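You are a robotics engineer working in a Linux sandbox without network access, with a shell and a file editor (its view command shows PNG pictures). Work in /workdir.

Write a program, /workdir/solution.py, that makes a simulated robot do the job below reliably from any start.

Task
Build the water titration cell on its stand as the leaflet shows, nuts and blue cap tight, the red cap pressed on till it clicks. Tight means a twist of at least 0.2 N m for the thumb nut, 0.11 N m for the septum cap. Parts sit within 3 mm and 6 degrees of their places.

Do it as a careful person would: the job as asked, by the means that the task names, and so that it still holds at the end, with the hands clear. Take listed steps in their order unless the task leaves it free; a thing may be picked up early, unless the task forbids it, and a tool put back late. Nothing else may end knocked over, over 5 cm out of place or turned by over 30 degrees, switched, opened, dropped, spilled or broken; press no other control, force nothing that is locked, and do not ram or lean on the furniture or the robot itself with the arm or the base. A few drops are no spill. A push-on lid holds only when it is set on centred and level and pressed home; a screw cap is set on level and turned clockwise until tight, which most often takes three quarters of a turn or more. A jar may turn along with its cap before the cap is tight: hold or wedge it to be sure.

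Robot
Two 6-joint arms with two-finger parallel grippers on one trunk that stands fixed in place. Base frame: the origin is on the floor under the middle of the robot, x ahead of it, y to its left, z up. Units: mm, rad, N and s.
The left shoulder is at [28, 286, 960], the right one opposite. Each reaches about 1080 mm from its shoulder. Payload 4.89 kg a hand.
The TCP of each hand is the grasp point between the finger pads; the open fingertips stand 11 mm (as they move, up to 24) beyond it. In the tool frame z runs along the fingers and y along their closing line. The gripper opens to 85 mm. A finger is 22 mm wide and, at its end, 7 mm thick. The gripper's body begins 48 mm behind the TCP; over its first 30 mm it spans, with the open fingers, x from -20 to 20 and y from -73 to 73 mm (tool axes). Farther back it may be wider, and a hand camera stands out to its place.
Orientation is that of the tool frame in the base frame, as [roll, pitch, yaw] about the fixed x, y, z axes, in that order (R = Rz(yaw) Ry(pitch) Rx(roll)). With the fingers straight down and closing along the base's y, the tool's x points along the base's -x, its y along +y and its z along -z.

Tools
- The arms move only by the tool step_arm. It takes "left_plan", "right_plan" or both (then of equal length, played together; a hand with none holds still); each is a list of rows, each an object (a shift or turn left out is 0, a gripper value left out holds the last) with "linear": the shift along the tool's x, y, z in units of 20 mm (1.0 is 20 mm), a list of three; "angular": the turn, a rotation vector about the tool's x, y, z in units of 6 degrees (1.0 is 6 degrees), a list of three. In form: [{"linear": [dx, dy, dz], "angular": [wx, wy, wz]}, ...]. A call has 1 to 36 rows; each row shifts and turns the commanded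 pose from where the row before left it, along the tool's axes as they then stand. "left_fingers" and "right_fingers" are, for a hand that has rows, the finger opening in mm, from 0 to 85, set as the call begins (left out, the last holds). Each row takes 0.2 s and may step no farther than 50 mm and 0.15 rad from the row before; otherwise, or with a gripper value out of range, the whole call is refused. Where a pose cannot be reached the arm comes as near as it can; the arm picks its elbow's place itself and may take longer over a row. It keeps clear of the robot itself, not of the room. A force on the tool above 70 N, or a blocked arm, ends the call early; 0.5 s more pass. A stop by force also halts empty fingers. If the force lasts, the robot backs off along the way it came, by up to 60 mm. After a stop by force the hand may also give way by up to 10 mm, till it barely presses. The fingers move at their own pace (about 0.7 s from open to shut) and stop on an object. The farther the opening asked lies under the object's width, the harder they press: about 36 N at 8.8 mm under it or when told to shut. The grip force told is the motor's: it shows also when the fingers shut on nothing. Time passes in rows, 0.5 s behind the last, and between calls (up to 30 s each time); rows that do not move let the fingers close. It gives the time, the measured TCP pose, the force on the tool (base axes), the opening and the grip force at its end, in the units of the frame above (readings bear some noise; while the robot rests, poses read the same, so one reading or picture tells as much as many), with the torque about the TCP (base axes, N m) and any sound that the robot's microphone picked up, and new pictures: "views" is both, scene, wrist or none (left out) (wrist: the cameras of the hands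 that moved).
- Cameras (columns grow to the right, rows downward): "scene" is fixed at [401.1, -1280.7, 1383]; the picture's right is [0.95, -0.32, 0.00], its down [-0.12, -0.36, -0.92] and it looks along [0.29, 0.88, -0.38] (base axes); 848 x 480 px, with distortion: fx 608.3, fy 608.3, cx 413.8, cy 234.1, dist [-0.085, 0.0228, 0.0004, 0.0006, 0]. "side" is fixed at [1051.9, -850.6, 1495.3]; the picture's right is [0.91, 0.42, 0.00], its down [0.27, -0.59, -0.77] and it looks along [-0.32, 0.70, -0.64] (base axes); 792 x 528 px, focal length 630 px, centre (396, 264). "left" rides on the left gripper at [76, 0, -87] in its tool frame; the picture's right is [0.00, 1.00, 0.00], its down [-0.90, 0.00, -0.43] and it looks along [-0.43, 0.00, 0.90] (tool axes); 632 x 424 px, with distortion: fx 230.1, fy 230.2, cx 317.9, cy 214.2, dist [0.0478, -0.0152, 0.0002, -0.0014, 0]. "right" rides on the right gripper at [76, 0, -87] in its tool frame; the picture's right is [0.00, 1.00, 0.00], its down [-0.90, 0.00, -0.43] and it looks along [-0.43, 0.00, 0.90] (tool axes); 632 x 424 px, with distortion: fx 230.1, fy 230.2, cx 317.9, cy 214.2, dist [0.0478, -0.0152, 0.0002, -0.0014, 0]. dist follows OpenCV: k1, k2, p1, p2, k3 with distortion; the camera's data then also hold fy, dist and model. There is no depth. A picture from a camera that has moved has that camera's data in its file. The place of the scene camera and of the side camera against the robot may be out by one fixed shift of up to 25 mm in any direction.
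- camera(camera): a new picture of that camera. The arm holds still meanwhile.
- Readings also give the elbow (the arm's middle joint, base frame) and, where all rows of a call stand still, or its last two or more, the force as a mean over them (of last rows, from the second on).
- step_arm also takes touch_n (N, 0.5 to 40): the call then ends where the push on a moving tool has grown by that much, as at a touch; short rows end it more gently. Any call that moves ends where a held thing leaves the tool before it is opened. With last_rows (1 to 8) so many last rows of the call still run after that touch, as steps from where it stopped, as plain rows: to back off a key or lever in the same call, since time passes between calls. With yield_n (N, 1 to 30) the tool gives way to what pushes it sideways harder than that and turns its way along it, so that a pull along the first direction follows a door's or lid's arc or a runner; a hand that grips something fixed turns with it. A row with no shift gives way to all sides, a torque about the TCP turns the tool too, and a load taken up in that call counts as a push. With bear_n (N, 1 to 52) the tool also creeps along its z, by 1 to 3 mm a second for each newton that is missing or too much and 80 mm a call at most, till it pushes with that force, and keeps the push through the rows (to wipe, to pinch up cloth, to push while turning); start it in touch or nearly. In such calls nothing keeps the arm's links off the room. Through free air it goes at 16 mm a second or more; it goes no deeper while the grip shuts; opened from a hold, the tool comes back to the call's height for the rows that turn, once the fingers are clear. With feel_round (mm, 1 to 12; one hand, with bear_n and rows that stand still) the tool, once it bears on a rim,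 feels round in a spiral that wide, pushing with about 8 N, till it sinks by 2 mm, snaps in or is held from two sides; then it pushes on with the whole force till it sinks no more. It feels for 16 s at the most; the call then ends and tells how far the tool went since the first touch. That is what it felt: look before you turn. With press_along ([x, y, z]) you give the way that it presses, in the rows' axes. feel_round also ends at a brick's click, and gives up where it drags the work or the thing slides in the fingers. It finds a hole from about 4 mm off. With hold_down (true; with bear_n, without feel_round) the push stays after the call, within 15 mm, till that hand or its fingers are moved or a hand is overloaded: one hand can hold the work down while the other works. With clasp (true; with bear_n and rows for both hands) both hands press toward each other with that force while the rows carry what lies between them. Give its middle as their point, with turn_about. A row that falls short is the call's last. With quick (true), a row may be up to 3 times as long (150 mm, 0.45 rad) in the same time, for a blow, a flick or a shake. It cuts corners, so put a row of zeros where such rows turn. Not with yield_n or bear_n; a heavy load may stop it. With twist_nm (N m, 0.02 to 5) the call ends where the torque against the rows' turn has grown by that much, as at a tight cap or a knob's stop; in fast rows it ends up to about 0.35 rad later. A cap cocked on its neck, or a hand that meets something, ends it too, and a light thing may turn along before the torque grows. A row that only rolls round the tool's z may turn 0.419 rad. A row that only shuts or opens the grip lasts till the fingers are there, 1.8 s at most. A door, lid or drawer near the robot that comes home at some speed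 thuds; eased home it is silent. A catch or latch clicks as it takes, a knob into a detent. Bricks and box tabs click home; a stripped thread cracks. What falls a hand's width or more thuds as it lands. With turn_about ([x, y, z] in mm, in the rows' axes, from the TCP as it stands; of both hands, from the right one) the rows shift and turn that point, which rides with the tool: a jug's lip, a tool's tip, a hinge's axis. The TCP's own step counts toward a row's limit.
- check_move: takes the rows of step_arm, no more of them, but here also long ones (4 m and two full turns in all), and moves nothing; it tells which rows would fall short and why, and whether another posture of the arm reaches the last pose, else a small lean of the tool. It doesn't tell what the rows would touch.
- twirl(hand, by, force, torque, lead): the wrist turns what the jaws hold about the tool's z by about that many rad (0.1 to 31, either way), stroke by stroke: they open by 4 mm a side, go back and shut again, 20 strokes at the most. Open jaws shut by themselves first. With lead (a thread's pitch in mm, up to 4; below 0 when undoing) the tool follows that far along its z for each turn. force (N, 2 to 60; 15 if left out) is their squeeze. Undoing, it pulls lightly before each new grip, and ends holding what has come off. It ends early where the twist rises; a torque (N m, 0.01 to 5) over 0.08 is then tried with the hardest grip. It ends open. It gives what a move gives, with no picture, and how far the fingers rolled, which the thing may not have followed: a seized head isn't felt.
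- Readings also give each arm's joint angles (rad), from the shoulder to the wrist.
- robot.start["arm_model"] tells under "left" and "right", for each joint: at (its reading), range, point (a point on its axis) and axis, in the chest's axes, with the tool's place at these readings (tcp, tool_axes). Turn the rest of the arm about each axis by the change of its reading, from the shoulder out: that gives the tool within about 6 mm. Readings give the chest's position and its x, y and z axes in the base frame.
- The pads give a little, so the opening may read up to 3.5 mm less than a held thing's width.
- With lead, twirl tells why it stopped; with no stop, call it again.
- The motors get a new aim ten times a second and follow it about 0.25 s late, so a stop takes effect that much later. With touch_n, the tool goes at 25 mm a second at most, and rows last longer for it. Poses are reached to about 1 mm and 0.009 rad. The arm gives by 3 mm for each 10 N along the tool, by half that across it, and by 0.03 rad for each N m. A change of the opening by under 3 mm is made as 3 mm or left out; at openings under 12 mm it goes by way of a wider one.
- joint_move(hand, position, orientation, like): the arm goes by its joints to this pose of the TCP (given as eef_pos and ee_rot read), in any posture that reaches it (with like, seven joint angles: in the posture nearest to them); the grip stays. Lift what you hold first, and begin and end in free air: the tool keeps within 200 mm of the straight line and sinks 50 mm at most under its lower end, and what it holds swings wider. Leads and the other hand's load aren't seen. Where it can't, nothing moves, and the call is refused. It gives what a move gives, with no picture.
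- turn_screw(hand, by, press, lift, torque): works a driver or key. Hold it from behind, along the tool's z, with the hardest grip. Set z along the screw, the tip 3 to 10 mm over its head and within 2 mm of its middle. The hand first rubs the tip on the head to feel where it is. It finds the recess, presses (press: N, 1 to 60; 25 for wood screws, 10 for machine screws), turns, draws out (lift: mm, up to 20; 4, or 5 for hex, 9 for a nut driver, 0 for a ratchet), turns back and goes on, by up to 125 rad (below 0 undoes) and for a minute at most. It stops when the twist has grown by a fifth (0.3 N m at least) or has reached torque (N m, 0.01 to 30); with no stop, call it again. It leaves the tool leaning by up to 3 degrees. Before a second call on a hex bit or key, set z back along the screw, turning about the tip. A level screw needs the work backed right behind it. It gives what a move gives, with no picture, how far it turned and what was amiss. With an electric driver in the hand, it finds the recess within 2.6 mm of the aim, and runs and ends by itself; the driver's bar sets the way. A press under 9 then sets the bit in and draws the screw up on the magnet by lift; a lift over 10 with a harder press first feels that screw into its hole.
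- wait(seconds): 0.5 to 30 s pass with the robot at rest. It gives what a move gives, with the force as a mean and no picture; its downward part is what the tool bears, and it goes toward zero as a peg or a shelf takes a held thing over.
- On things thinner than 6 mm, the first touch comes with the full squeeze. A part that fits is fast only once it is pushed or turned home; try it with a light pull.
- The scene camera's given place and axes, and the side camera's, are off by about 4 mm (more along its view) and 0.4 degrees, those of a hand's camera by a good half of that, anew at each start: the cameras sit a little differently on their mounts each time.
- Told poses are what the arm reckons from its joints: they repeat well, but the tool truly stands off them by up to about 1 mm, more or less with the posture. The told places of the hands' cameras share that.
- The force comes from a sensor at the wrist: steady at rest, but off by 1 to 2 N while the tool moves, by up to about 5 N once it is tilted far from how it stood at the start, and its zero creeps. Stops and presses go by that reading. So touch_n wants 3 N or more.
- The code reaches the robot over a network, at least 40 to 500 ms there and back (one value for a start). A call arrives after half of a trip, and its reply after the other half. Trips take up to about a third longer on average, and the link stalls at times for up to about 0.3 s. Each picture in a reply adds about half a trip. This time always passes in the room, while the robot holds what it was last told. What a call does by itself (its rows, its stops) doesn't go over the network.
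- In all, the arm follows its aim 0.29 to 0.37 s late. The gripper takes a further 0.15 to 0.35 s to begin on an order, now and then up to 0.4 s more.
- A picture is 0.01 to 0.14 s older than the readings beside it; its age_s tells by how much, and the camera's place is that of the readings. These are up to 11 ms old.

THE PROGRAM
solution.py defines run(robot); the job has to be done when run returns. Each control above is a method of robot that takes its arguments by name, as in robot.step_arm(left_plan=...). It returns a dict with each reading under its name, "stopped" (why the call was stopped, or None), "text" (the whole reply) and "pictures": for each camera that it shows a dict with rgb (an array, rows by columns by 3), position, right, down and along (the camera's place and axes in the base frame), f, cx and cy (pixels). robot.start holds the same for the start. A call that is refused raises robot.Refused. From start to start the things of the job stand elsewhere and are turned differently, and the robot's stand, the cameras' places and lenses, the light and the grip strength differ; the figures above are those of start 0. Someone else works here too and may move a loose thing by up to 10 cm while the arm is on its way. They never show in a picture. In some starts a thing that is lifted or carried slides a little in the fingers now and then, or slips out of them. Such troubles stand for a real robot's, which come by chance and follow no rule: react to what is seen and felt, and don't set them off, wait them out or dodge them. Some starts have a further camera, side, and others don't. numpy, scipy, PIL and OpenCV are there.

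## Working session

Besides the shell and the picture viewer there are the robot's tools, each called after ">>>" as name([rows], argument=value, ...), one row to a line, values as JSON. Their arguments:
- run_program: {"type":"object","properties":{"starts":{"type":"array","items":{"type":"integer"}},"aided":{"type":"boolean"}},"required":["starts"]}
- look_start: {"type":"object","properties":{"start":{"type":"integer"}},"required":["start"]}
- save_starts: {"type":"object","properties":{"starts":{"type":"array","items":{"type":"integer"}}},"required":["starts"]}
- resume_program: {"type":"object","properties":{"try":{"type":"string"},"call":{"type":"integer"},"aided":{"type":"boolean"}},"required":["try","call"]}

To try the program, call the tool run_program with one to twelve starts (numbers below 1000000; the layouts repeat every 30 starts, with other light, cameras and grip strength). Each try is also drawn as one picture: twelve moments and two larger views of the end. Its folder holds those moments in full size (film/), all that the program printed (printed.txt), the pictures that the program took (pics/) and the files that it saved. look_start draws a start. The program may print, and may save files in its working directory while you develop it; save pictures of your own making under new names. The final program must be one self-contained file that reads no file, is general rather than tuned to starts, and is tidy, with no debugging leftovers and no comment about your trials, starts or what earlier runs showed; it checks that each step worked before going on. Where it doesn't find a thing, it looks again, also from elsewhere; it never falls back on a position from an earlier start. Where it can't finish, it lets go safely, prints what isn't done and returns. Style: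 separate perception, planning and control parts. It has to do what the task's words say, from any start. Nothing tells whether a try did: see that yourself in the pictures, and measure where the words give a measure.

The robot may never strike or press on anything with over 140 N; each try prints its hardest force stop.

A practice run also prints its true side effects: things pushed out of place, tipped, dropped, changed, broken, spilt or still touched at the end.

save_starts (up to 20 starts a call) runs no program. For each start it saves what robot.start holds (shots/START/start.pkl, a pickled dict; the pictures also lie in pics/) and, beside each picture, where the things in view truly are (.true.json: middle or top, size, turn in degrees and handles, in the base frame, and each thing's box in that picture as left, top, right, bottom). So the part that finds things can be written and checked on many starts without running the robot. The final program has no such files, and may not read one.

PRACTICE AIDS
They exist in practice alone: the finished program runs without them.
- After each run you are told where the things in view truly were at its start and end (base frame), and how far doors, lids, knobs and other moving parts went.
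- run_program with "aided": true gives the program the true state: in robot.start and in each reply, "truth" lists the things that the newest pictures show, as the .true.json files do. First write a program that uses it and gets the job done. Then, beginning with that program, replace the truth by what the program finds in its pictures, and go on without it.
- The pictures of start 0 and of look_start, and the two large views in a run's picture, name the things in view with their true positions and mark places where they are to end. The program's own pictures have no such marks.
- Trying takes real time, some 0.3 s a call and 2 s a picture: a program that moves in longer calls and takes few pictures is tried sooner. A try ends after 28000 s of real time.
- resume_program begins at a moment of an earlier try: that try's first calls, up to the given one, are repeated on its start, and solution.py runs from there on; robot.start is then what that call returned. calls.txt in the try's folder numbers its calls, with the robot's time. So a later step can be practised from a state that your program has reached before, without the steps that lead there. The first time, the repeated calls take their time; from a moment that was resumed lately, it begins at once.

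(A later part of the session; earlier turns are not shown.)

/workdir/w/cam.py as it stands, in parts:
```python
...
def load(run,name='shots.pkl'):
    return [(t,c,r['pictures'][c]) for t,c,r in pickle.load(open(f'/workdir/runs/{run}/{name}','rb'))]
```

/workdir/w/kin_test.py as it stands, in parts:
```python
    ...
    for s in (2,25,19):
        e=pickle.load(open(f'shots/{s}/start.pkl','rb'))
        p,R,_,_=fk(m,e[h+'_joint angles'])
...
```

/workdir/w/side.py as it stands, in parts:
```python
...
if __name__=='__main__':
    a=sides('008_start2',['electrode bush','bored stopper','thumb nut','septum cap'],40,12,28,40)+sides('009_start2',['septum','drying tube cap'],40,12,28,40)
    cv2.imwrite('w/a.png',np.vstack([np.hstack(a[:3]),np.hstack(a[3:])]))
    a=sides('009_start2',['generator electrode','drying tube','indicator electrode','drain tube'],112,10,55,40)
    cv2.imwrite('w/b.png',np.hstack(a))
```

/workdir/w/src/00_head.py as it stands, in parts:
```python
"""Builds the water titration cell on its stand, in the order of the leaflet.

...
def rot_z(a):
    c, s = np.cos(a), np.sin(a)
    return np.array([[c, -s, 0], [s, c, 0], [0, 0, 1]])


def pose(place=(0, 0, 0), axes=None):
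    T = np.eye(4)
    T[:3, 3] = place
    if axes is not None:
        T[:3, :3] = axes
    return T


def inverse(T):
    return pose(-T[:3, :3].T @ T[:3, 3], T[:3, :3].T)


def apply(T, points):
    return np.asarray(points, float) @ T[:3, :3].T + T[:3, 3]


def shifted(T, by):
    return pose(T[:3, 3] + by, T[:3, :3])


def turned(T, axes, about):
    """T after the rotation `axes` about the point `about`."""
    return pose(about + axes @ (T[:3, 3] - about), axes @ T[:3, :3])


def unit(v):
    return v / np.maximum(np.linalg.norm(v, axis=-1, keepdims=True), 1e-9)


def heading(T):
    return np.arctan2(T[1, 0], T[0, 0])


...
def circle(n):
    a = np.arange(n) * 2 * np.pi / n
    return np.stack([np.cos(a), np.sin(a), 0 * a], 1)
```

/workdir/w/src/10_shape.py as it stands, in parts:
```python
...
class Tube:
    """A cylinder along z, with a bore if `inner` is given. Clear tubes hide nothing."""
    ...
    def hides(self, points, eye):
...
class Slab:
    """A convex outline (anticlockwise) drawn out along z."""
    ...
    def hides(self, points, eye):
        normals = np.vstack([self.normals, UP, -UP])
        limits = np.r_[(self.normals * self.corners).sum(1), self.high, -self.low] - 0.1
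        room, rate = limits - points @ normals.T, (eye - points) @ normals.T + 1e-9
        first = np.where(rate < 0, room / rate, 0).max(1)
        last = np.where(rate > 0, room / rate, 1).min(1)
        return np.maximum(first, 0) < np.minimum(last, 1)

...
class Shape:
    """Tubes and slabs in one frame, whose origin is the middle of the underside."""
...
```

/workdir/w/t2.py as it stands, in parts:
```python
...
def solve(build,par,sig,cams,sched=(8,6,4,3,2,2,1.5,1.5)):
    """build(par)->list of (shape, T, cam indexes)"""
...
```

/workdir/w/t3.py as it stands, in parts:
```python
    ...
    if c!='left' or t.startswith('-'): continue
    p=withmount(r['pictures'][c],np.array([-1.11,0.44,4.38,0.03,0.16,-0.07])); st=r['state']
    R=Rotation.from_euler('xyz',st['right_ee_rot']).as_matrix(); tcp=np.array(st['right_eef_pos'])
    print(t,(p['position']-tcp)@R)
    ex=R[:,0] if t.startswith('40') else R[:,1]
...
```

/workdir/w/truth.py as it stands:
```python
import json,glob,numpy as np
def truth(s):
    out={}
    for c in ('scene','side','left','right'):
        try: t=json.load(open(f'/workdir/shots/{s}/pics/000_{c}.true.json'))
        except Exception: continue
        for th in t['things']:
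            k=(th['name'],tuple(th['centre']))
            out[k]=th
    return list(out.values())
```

View /workdir/w/a.png

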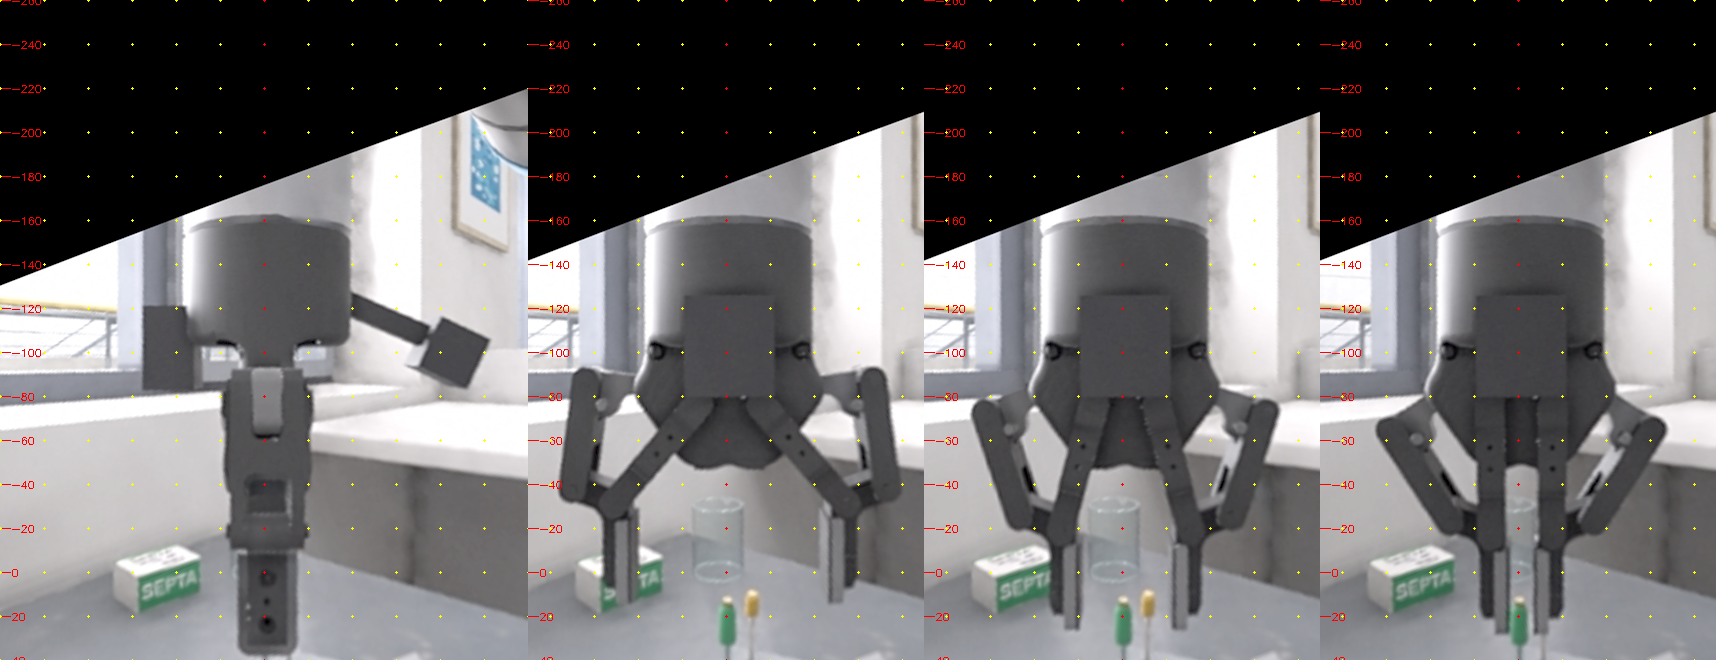

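```bash
cd /workdir; cat > w/src/15_things.py <<'E'


def rounded_outline(*discs):
    points = np.vstack([circle(48)[:, :2] * radius + (x, y) for x, y, radius in discs])
    return points[ConvexHull(points).vertices]


# The stand's frame has x from the left post to the right one and y to the back; the cover's is the same.
POSTS = [(-72.0, 30.0), (72.0, 30.0)]
PORTS = {'generator': (-20.5, 20.5), 'bush': (20.5, 20.5), 'septum': (-20.5, -20.5), 'stopper': (20.5, -20.5)}

SHAPES = {
    'stand': Shape(Slab.box(-95, 95, -70, 70, 0, 25), Slab.box(-113, 113, -55, 55, 0, 8, edges=''),
                   Tube(36, 25, 38, 30, colour='black'),
                   *[Tube(7, 25, 110, at=at, edges='ts') for at in POSTS],
                   *[Tube(3.5, 110, 134.5, at=at, edges='ts') for at in POSTS], spacing=4),
    'cover': Shape(Slab(rounded_outline((0, 0, 56), *[(x, y, 14.5) for x, y in POSTS]), 0, 10, colour='white'),
                   *[Tube(outer, 10, 23.5, inner, at=PORTS[port], edges='ti') for port, outer, inner in
                     (('generator', 15.5, 11), ('bush', 12, 8), ('septum', 8.7, 5.3), ('stopper', 10, 6.4))],
                   *[Tube(4.4, 9.9, 10, at=at, edges='t', clear=True) for at in POSTS], spacing=4),
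}
E
cat > w/src/20_view.py <<'E'


# ======================================================================================================
# Perception
# ======================================================================================================

class View:
    """One picture. `mount` is the correction of the camera's told pose, shared by all its pictures."""

    def __init__(self, picture, mount=None, masked=None):
        self.told = pose(picture['position'], np.column_stack([picture[k] for k in ('right', 'down', 'along')]))
        self.mount = np.eye(4) if mount is None else mount
        self.focal = np.array([picture['f'], picture.get('fy', picture['f'])])
        self.centre = np.array([picture['cx'], picture['cy']])
        self.dist = np.array(picture.get('dist', np.zeros(5)), float)
        raw = picture['rgb'].astype(np.float32)
        grain = 1.5 * np.median(np.abs(raw - cv2.blur(raw, (3, 3))))
        self.rgb = cv2.GaussianBlur(raw, (0, 0), 0.7 + 0.08 * min(grain, 6))
        self.floor = 1.5 + 0.25 * grain
        self.slant = slant_field(self.rgb, self.floor)
        self.free = np.zeros(raw.shape[:2], np.uint8)
        self.free[4:-4, 4:-4] = 1
        for corners in masked or ():
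            outline = cv2.convexHull(np.round(self.project(corners)).astype(np.int32))
            cv2.fillConvexPoly(self.free, outline, 0)
            cv2.polylines(self.free, [outline], True, 0, 3)

    @property
    def frame(self):
        return self.told @ self.mount

    @property
    def eye(self):
        return self.frame[:3, 3]

    def project(self, points):
        frame = self.frame
        p = (points - frame[:3, 3]) @ frame[:3, :3]
        depth = np.maximum(p[..., 2], 1e-2)
        x, y = np.clip(p[..., 0] / depth, -4, 4), np.clip(p[..., 1] / depth, -4, 4)
        k1, k2, p1, p2, k3 = self.dist
        r2 = np.minimum(x * x + y * y, 3.0)
        gain = 1 + r2 * (k1 + r2 * (k2 + r2 * k3))
        return np.stack([x * gain + 2 * p1 * x * y + p2 * (r2 + 2 * x * x),
                         y * gain + p1 * (r2 + 2 * y * y) + 2 * p2 * x * y], -1) * self.focal + self.centre

    @staticmethod
    def read(image, pixels, how=cv2.INTER_LINEAR):
        grid = pixels.astype(np.float32).reshape(len(pixels), -1, 2)
        return cv2.remap(image, grid, None, how).reshape(pixels.shape[:-1] + image.shape[2:])

    def shows(self, pixels):
        return self.read(self.free, pixels, cv2.INTER_NEAREST) > 0

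    def edges(self, shape, T, others=(), spacing=3.0):
        """The edges of a shape at T that face this camera: their points and their normals in the picture."""
        eye = self.eye
        step = spacing * np.linalg.norm(eye - T[:3, 3]) / self.focal[0]
        points, tangents = shape.edges(apply(inverse(T), eye), step)
        points, tangents = apply(T, points), tangents @ T[:3, :3].T
        seen = self.unhidden(points, others)
        points, tangents = points[seen], tangents[seen]
        along = unit(self.project(points + 0.1 * tangents) - self.project(points))
        return points, np.column_stack([-along[:, 1], along[:, 0]])

    def unhidden(self, points, others):
        seen = np.ones(len(points), bool)
        for shape, T in others:
            back = inverse(T)
            seen &= ~shape.hides(apply(back, points), apply(back, self.eye))
        return seen

    def agreement(self, pixels, normals):
        """1 where the picture has an edge with this normal, 0 where it has none, -1 where one crosses."""
        slant = self.read(self.slant, pixels)
        nx, ny = normals[..., 0], normals[..., 1]
        return slant[..., 0] * (nx * nx - ny * ny) + slant[..., 1] * 2 * nx * ny

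    def nearest_edges(self, pixels, normals, reach):
        """How far along each normal the likeliest edge lies (px), and how clear it is (0 to 1)."""
        steps = np.arange(-reach - 1, reach + 1.01, 0.5)
        line = pixels[:, None] + normals[:, None] * steps[:, None]
        colours = self.read(self.rgb, line, cv2.INTER_CUBIC)
        slope = np.linalg.norm(colours[:, 2:] - colours[:, :-2], axis=2)
        before, here, after, steps = slope[:, :-2], slope[:, 1:-1], slope[:, 2:], steps[2:-2]
        fits = np.maximum(self.agreement(line[:, 2:-2], normals[:, None]), 0) * self.shows(line[:, 2:-2])
        merit = (here > before) * (here >= after) * fits * np.sqrt(here) * np.exp(-(steps / reach) ** 2)
        best = np.arange(len(pixels)), merit.argmax(1)
        a, b, c = before[best], here[best], after[best]
        offset = steps[best[1]] + 0.25 * np.clip((a - c) / (a - 2 * b + c - 1e-6), -2, 2)
        return offset, (merit[best] > 0) * fits[best] * np.minimum(b / (6 * self.floor), 1)


def slant_field(rgb, floor):
    """The direction of the colour gradient as a doubled angle, fading where it is weaker than `floor`."""
    gx, gy = (cv2.Sobel(rgb, cv2.CV_32F, *order, scale=0.125) for order in ((1, 0), (0, 1)))
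    xx, yy, xy = (gx * gx).sum(2), (gy * gy).sum(2), (gx * gy).sum(2)
    return np.dstack([xx - yy, 2 * xy]) / (xx + yy + np.float32(3 * floor ** 2))[..., None]


def edge_match(shape, T, views, shifts=None, others=()):
    """Mean agreement of the pictures with a shape's edges, at T or at each of several shifts from it."""
    moves = np.zeros((1, 3)) if shifts is None else shifts
    total, count = np.zeros(len(moves)), np.zeros(len(moves))
    for view in views:
        points, normals = view.edges(shape, T, others)
        if len(points):
            pixels = view.project(points + moves[:, None])
            shown = view.shows(pixels)
            total += (view.agreement(pixels, normals) * shown).sum(1)
            count += shown.sum(1)
    match = total / (count + 8)
    return match[0] if shifts is None else match


ON_BENCH = (5, 5, 0, 0, 0, 0)
FLAT = (5, 5, 0, 0, 0, 0.1)
FREE = (4, 4, 4, 0.1, 0.1, 0.1)
MOUNT_DOUBT = np.array([2.5, 2.5, 2.5, 0.005, 0.005, 0.005])


def twist(step):
    return pose(step[:3], Rotation.from_rotvec(step[3:]).as_matrix())


def untwist(T):
    return np.r_[T[:3, 3], Rotation.from_matrix(T[:3, :3]).as_rotvec()]


def edge_equations(view, shape, T, reach, others):
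    """Each edge point, the gradient of its picture position along its normal, its offset and its weight."""
    points, normals = view.edges(shape, T, others)
    pixels = view.project(points)
    shown = view.shows(pixels) if len(points) else np.zeros(0, bool)
    if not shown.any():
        return None
    points, normals, pixels = points[shown], normals[shown], pixels[shown]
    offset, weight = view.nearest_edges(pixels, normals, reach)
    gradient = ((view.project(points[:, None] + 0.1 * np.eye(3)) - pixels[:, None]) * normals[:, None]).sum(2) / 0.1
    return points, gradient, offset, weight


def fit(items, views, reaches=(5, 3, 2, 1.5), others=(), mount=None, axes=np.eye(3)):
    """Moves shapes till their edges lie on those in the pictures, and returns their poses.

    An item is a shape, a first pose and the doubt about its shifts and turns along `axes` (0: fixed).
    If a camera's mount is given, it is corrected along with them.
    """
    poses = [T for _, T, _ in items]
    doubt = np.concatenate([d for _, _, d in items] + [MOUNT_DOUBT * (mount is not None)]).astype(float)
    moved = np.zeros(len(doubt))
    for reach in reaches:
        rows, offsets, weights = [], [], []
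        for k, (shape, _, _) in enumerate(items):
            middle = apply(poses[k], shape.middle)
            for view in views:
                found = edge_equations(view, shape, poses[k], reach, others)
                if found is None:
                    continue
                points, gradient, offset, weight = found
                block = np.zeros((len(points), len(doubt)))
                block[:, 6 * k:6 * k + 6] = np.hstack([gradient @ axes, np.cross(points - middle, gradient) @ axes])
                if view.mount is mount:
                    own = view.frame[:3, :3]
                    block[:, -6:] = -np.hstack([gradient @ own, np.cross(points - view.eye, gradient) @ own])
                rows.append(block * doubt), offsets.append(offset), weights.append(weight)
        if not rows:
            break
        rows, offsets, weights = np.vstack(rows), np.concatenate(offsets), np.concatenate(weights)
        if mount is not None:
            moved[-6:] = untwist(mount) / MOUNT_DOUBT
        step = np.zeros(len(doubt))
        for _ in range(6):
            weighted = rows * (weights / (1 + ((offsets - rows @ step) / (0.3 * reach)) ** 2) ** 2)[:, None]
            step = np.linalg.solve(weighted.T @ rows + np.eye(len(doubt)), weighted.T @ offsets - moved)
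        moved += step
        step = (step * doubt).reshape(-1, 6)
        for k, (shape, _, _) in enumerate(items):
            spin = Rotation.from_rotvec(axes @ step[k, 3:]).as_matrix()
            poses[k] = shifted(turned(poses[k], spin, apply(poses[k], shape.middle)), axes @ step[k, :3])
        if mount is not None:
            mount[:] = mount @ twist(step[-1])
    return poses


def refine(shape, T, views, doubt, **options):
    return fit([(shape, T, doubt)], views, **options)[0]


class Chart:
    """A level grid over the bench, on which pictures are laid out as if seen from straight above."""

    def __init__(self, low, high, cell):
        self.cell = cell
        self.xy = np.dstack(np.meshgrid(np.arange(low[0], high[0], cell), np.arange(low[1], high[1], cell)))

    def lay(self, view, height):
        """The picture on the level `height` above the bench, and where it shows that level."""
        pixels = view.project(np.dstack([self.xy, np.full(self.xy.shape[:2], BENCH + height)]))
        return view.read(view.rgb, pixels), view.shows(pixels)

    def circles(self, views, radii, height):
        """How well circles of these radii round each grid point agree with the pictures."""
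        n = int(max(radii) / self.cell) + 2
        x, y = np.meshgrid(*[np.arange(-n, n + 1) * self.cell] * 2)
        r = np.hypot(x, y) + 1e-6
        band = sum(np.maximum(1 - np.abs(r - radius) / self.cell, 0) for radius in radii)
        band = (band / band.sum()).astype(np.float32)
        slant, count = 0, 0
        for view in views:
            rgb, shown = self.lay(view, height)
            shown = cv2.erode(shown.astype(np.float32), None)
            slant, count = slant + slant_field(rgb, view.floor) * shown[..., None], count + shown
        total = sum(cv2.filter2D(slant[..., k], -1, (band * part / r ** 2).astype(np.float32))
                    for k, part in enumerate((x * x - y * y, 2 * x * y)))
        return total / (cv2.filter2D(count, -1, band) + 0.5)

    def peaks(self, score, count, spread, least=0.0):
        top = (score == maximum_filter(score, int(spread / self.cell) * 2 + 1)) & (score > least)
        return self.xy[top][np.argsort(-score[top])[:count]]


def level_shifts(reach, step):
    line = np.arange(-reach, reach + step / 2, step)
    return np.array(list(itertools.product(line, line, [0.0])))


def best_of(shape, poses, views, shifts, others=()):
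    """The best match among these poses, each tried at all the shifts."""
    matches = np.array([edge_match(shape, T, views, shifts, others) for T in poses])
    k, j = np.unravel_index(matches.argmax(), matches.shape)
    return matches[k, j], shifted(poses[k], shifts[j])
E
cat > w/t4.py <<'E'
import sys,pickle,glob,time; sys.path.insert(0,'w')
exec(''.join(open(f).read() for f in sorted(glob.glob('w/src/[012]*.py'))))
np.set_printoptions(precision=1,suppress=True,linewidth=160)
res={};ims=[]
for s in range(30):
    d=pickle.load(open(f'shots/{s}/start.pkl','rb')); t0=time.time()
    V={c:View(p) for c,p in d['pictures'].items()}
    ch=Chart((400,-800),(1100,400),2.5); best=[]
    for c in ('side','scene'):
        sc=ch.circles([V[c]],(36,30),38)
        for xy in ch.peaks(sc,4,30):
            m,T=best_of(SHAPES['stand'],[pose((*xy,BENCH),rot_z(a*DEG)) for a in range(-160,-30,4)],[V[c]],level_shifts(2,2))
            T=refine(SHAPES['stand'],T,[V[c]],FLAT); best.append((edge_match(SHAPES['stand'],T,[V[c]]),c,T))
    m,c,T=max(best,key=lambda b:b[0]); res[s]=T
    print(s,c,round(m,2),T[:2,3],round(heading(T)/DEG),end=' | ')
    for h,y in (('L',420),('R',-420)): print(h,[int(np.hypot(*(apply(T,(*p,0))[:2]-(60,y)))) for p in [(0,0)]+POSTS],end=' ')
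    print()
pickle.dump(res,open('w/stand_rough.pkl','wb'))
E
python3 w/t4.py
```

```text
0 scene 0.6 [878.7 -49.3] -90 | L [943, 936, 1006] R [898, 956, 900] 
1 side 0.66 [821.1  16.9] -90 | L [861, 857, 922] R [877, 940, 871] 
2 side 0.7 [837.7 -51. ] -91 | L [909, 901, 972] R [860, 920, 859] 
3 side 0.75 [823.7  59.9] -90 | L [844, 844, 903] R [901, 967, 891] 
4 side 0.74 [710.4 -30.2] -90 | L [791, 778, 857] R [758, 822, 750] 
5 side 0.7 [819.3 -31. ] -90 | L [883, 875, 946] R [853, 914, 850] 
6 side 0.7 [770.8  84.2] -89 | L [786, 785, 846] R [871, 938, 858] 
7 scene 0.66 [842.7 -60.6] -90 | L [918, 909, 983] R [861, 919, 862] 
8 side 0.7 [828.6  47.8] -91 | L [853, 854, 913] R [899, 964, 890] 
9 side 0.73 [774.8 -46.2] -91 | L [853, 843, 918] R [806, 868, 802] 
10 scene 0.7 [770.3  -7.3] -89 | L [828, 820, 893] R [821, 884, 815] 
11 side 0.76 [730.2  13.3] -90 | L [783, 776, 847] R [798, 863, 787] 
12 scene 0.57 [718.8 -94.5] -90 | L [835, 819, 904] R [734, 795, 733] 
13 side 0.72 [823.7  65.8] -90 | L [841, 842, 900] R [905, 970, 895] 
14 side 0.66 [785.6  35.4] -90 | L [821, 817, 883] R [856, 921, 847] 
15 side 0.7 [775.1 -13.7] -90 | L [836, 827, 900] R [822, 885, 817] 
16 side 0.67 [706.2  18.1] -90 | L [760, 752, 825] R [780, 846, 768] 
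17 side 0.68 [814.7 -35.3] -90 | L [881, 873, 945] R [847, 907, 844] 
18 side 0.71 [824.1 -35. ] -90 | L [889, 881, 952] R [855, 916, 853] 
19 side 0.7 [780.8  32.1] -90 | L [818, 814, 880] R [850, 915, 841] 
20 scene 0.67 [767.9  96.8] -88 | L [778, 776, 838] R [876, 942, 864] 
21 side 0.74 [758.9 -37.8] -90 | L [835, 824, 901] R [796, 858, 792] 
22 side 0.7 [771.   22.5] -90 | L [814, 809, 876] R [837, 902, 828] 
23 side 0.73 [872.2 -26.2] -89 | L [926, 920, 989] R [902, 961, 902] 
24 side 0.72 [829.5  21.5] -90 | L [866, 863, 927] R [887, 950, 880] 
25 side 0.71 [ 589.6 -508.8] -135 | L [1069, 1082, 1118] R [536, 604, 524] 
26 side 0.62 [725.6 109.6] -90 | L [734, 735, 793] R [850, 919, 832] 
27 side 0.68 [809.7 -24.5] -90 | L [871, 863, 935] R [847, 908, 844] 
28 side 0.69 [716.1   5.1] -90 | L [776, 767, 841] R [781, 847, 771] 
29 side 0.75 [806.3 -83.9] -91 | L [900, 889, 966] R [818, 877, 819] 
```

```bash
cd /workdir; cat > w/t5.py <<'E'
import sys,pickle,glob,time; sys.path.insert(0,'w')
exec(''.join(open(f).read() for f in sorted(glob.glob('w/src/[012]*.py'))))
from truth import truth
np.set_printoptions(precision=0,suppress=True,linewidth=160)
res=pickle.load(open('w/stand_rough.pkl','rb'))
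im=np.full((700,1500,3),255,np.uint8)
col={'titration cell':(200,200,0),'seal ring':(0,120,255),'cell cover':(150,150,150),'electrode holder':(0,0,0),'generator electrode':(255,0,0),'drying tube':(0,160,160)}
for s in range(30):
    T=truth(s); B=inverse(res[s]); far=[]; near=[]
    for t in T:
        p=apply(B,t['centre']); 
        if t['name'] in('septum','drain tube','indicator electrode','beaker'): continue
        cv2.circle(im,(int(p[0]+650),int(350-p[1])),8 if t['name'] in col else 4,col.get(t['name'],(0,0,255)),2)
    for t in T:
        c=np.array(t['centre']); d=min(np.hypot(*(c[:2]-(60,y))) for y in(420,-420))
        if d>925 and t['name']!='beaker': far.append((t['name'][-9:],int(d)))
    sm=[t for t in T if t['size'][0]<50]
    for a,b in itertools.combinations(sm,2):
        d=np.hypot(*(np.array(a['centre'])-b['centre'])[:2])
        if d<62 and not {a['name'],b['name']}<={'septum','drain tube','indicator electrode'}: near.append((a['name'][-9:],b['name'][-9:],int(d)))
    print(s,far,near)
cv2.rectangle(im,(650-95,350-70),(650+95,350+70),(0,0,0))
for x in range(-600,801,100): cv2.putText(im,str(x),(x+640,690),0,.4,(0,0,0))
for y in range(-300,301,100): cv2.putText(im,str(y),(2,354-y),0,.4,(0,0,0))
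cv2.imwrite('w/a.png',im)
E
python3 w/t5.py
```

```text
0 [('seal ring', 996), ('ying tube', 996), ('eptum cap', 950)] []
1 [] [('eptum cap', ' tube cap', 61)]
2 [] []
3 [('tion cell', 929), (' tube cap', 978)] []
4 [] []
5 [('tion cell', 933), ('thumb nut', 993)] [('d stopper', ' tube cap', 44)]
6 [] [('d stopper', ' tube cap', 59)]
7 [('electrode', 964), ('eptum cap', 946)] [('ying tube', ' tube cap', 57), ('thumb nut', ' tube cap', 51)]
8 [('rode bush', 961), ('thumb nut', 950)] [('l stirrer', 'thumb nut', 49), ('l stirrer', ' tube cap', 48), ('rode bush', 'thumb nut', 61), ('rain tube', 'ying tube', 59), ('thumb nut', ' tube cap', 59)]
9 [] [('electrode', 'ying tube', 55)]
10 [] [('rode bush', 'thumb nut', 53)]
11 [] [('l stirrer', 'd stopper', 43), ('rode bush', 'rain tube', 60)]
12 [] []
13 [('electrode', 938), ('thumb nut', 1007)] [('rode bush', 'thumb nut', 55)]
14 [('thumb nut', 955)] [('l stirrer', ' tube cap', 45), ('thumb nut', 'thumb nut', 57)]
15 [] []
16 [] [('d stopper', ' tube cap', 48), ('thumb nut', ' tube cap', 60)]
17 [('tion cell', 981), ('electrode', 927), ('ying tube', 932)] [('electrode', ' tube cap', 59)]
18 [] []
19 [] [('l stirrer', 'd stopper', 54)]
20 [] [('l stirrer', 'ying tube', 45), ('ying tube', 'thumb nut', 55)]
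21 [] [('l stirrer', 'eptum cap', 47), ('rain tube', 'ying tube', 53)]
22 [(' tube cap', 933)] [('rode bush', 'thumb nut', 30)]
23 [('rode bush', 931), (' tube cap', 1006)] [('l stirrer', 'ying tube', 59), ('d stopper', 'ying tube', 46)]
24 [] [('l stirrer', 'ying tube', 51), ('thumb nut', ' tube cap', 52)]
25 [] [('d stopper', 'electrode', 61), ('thumb nut', 'thumb nut', 59)]
26 [] []
27 [('tion cell', 930)] [('ying tube', 'thumb nut', 53), ('thumb nut', ' tube cap', 46)]
28 [] []
29 [('tion cell', 930)] []
```

View /workdir/w/a.png

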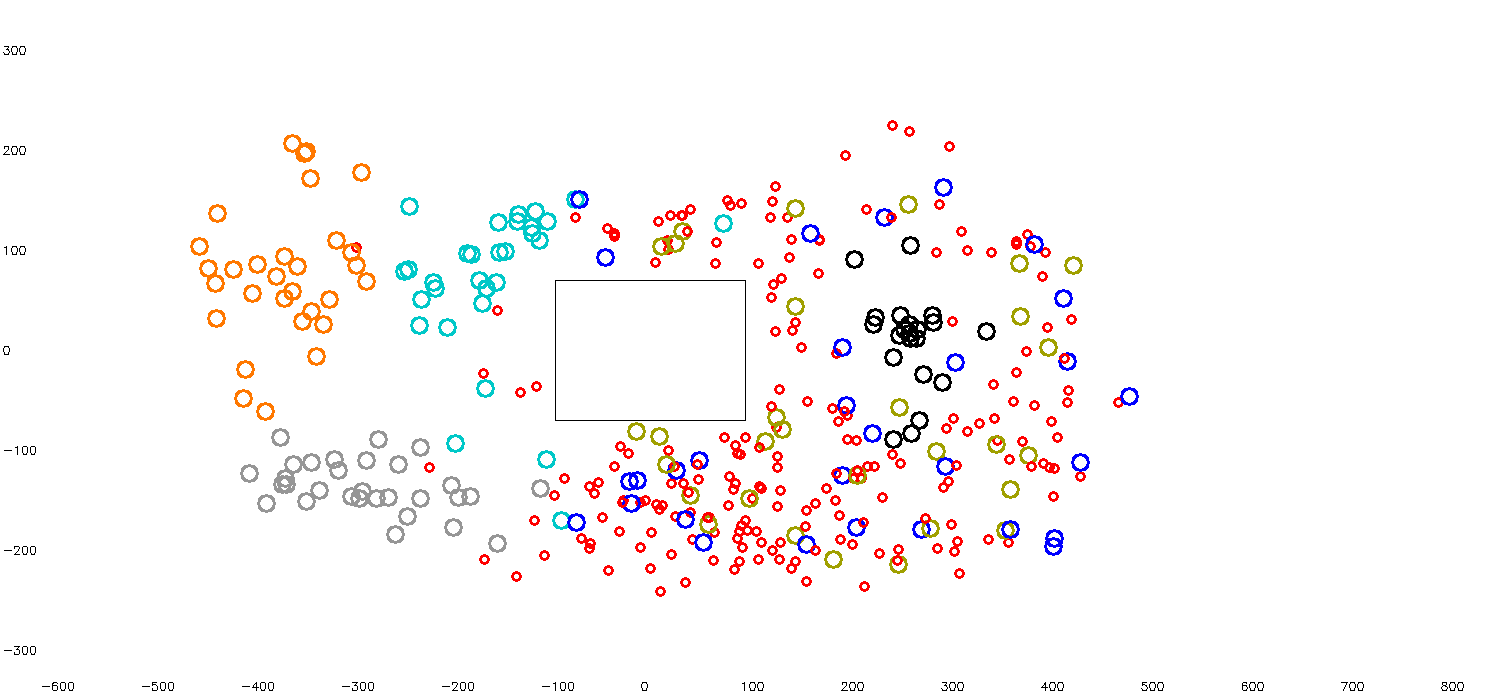

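```bash
cd /workdir; cat > w/t6.py <<'E'
import sys,pickle,glob,time; sys.path.insert(0,'w')
exec(''.join(open(f).read() for f in sorted(glob.glob('w/src/[012]*.py'))))
np.set_printoptions(precision=2,suppress=True,linewidth=160)
ims=[];M=[]
for s in range(30):
    d=pickle.load(open(f'shots/{s}/start.pkl','rb'))
    for h in HANDS:
        v=View(d['pictures'][h]); T=pose(d[h+'_eef_pos'],Rotation.from_euler('xyz',d[h+'_ee_rot']).as_matrix())
        m=inverse(T)@v.told; M.append(m)
        if s<8 and h=='right':
            print(s,h,m[:3,3],m[:3,2]*100,d[h+'_grip_width'],v.centre,v.dist)
            im=cv2.resize(d['pictures'][h]['rgb'][235:365,170:470,::-1],None,fx=3,fy=3,interpolation=2); im=(255*(im/255.)**.6).astype(np.uint8)
            for sg in(-1,1):
                for x in (-11,11):
                  for y in(42.5,50):
                    a,b=(v.project(apply(T,[[x,sg*y,10.9],[x,sg*y,-26.6]]))-(170,235))*3+1
                    cv2.line(im,tuple(map(int,a)),tuple(map(int,b)),(0,0,255),1)
            ims.append(im)
M=np.array(M); print(M[:,:3,3].mean(0),M[:,:3,3].std(0),M[:,:3,:3].mean(0)*100,M[:,:3,:3].std(0)*57)
cv2.imwrite('w/a.png',np.vstack([np.hstack(ims[i:i+2]) for i in(0,2,4)]))
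E
python3 w/t6.py
```

```text
0 right [ 75.53   0.72 -85.25] [-42.85   0.04  90.36] 85.3 [317.9 214.2] [ 0.05 -0.02  0.   -0.    0.  ]
1 right [ 75.87   0.53 -85.35] [-43.    -0.11  90.28] 85.0 [317.9 214.2] [ 0.05 -0.02  0.   -0.    0.  ]
2 right [ 76.4   -0.11 -85.9 ] [-42.98  -0.19  90.3 ] 85.0 [317.9 214.2] [ 0.05 -0.02  0.   -0.    0.  ]
3 right [ 75.3    0.72 -85.9 ] [-43.14   0.03  90.21] 85.1 [317.9 214.2] [ 0.05 -0.02  0.   -0.    0.  ]
4 right [ 75.5    0.71 -85.4 ] [-43.07   0.16  90.25] 85.3 [317.9 214.2] [ 0.05 -0.02  0.   -0.    0.  ]
5 right [ 75.5    0.39 -86.  ] [-43.16  -0.2   90.2 ] 85.0 [317.9 214.2] [ 0.05 -0.02  0.   -0.    0.  ]
6 right [ 76.6    0.31 -85.  ] [-43.08  -0.14  90.25] 85.1 [317.9 214.2] [ 0.05 -0.02  0.   -0.    0.  ]
7 right [ 76.33  -0.78 -85.25] [-42.93   0.03  90.32] 85.2 [317.9 214.2] [ 0.05 -0.02  0.   -0.    0.  ]
[ 75.79   0.25 -86.25] [0.61 0.62 0.87] [[  0.   -90.27 -43.03]
 [100.     0.01  -0.02]
 [  0.02 -43.03  90.27]] [[0.07 0.02 0.05]
 [0.   0.06 0.06]
 [0.06 0.05 0.02]]
```

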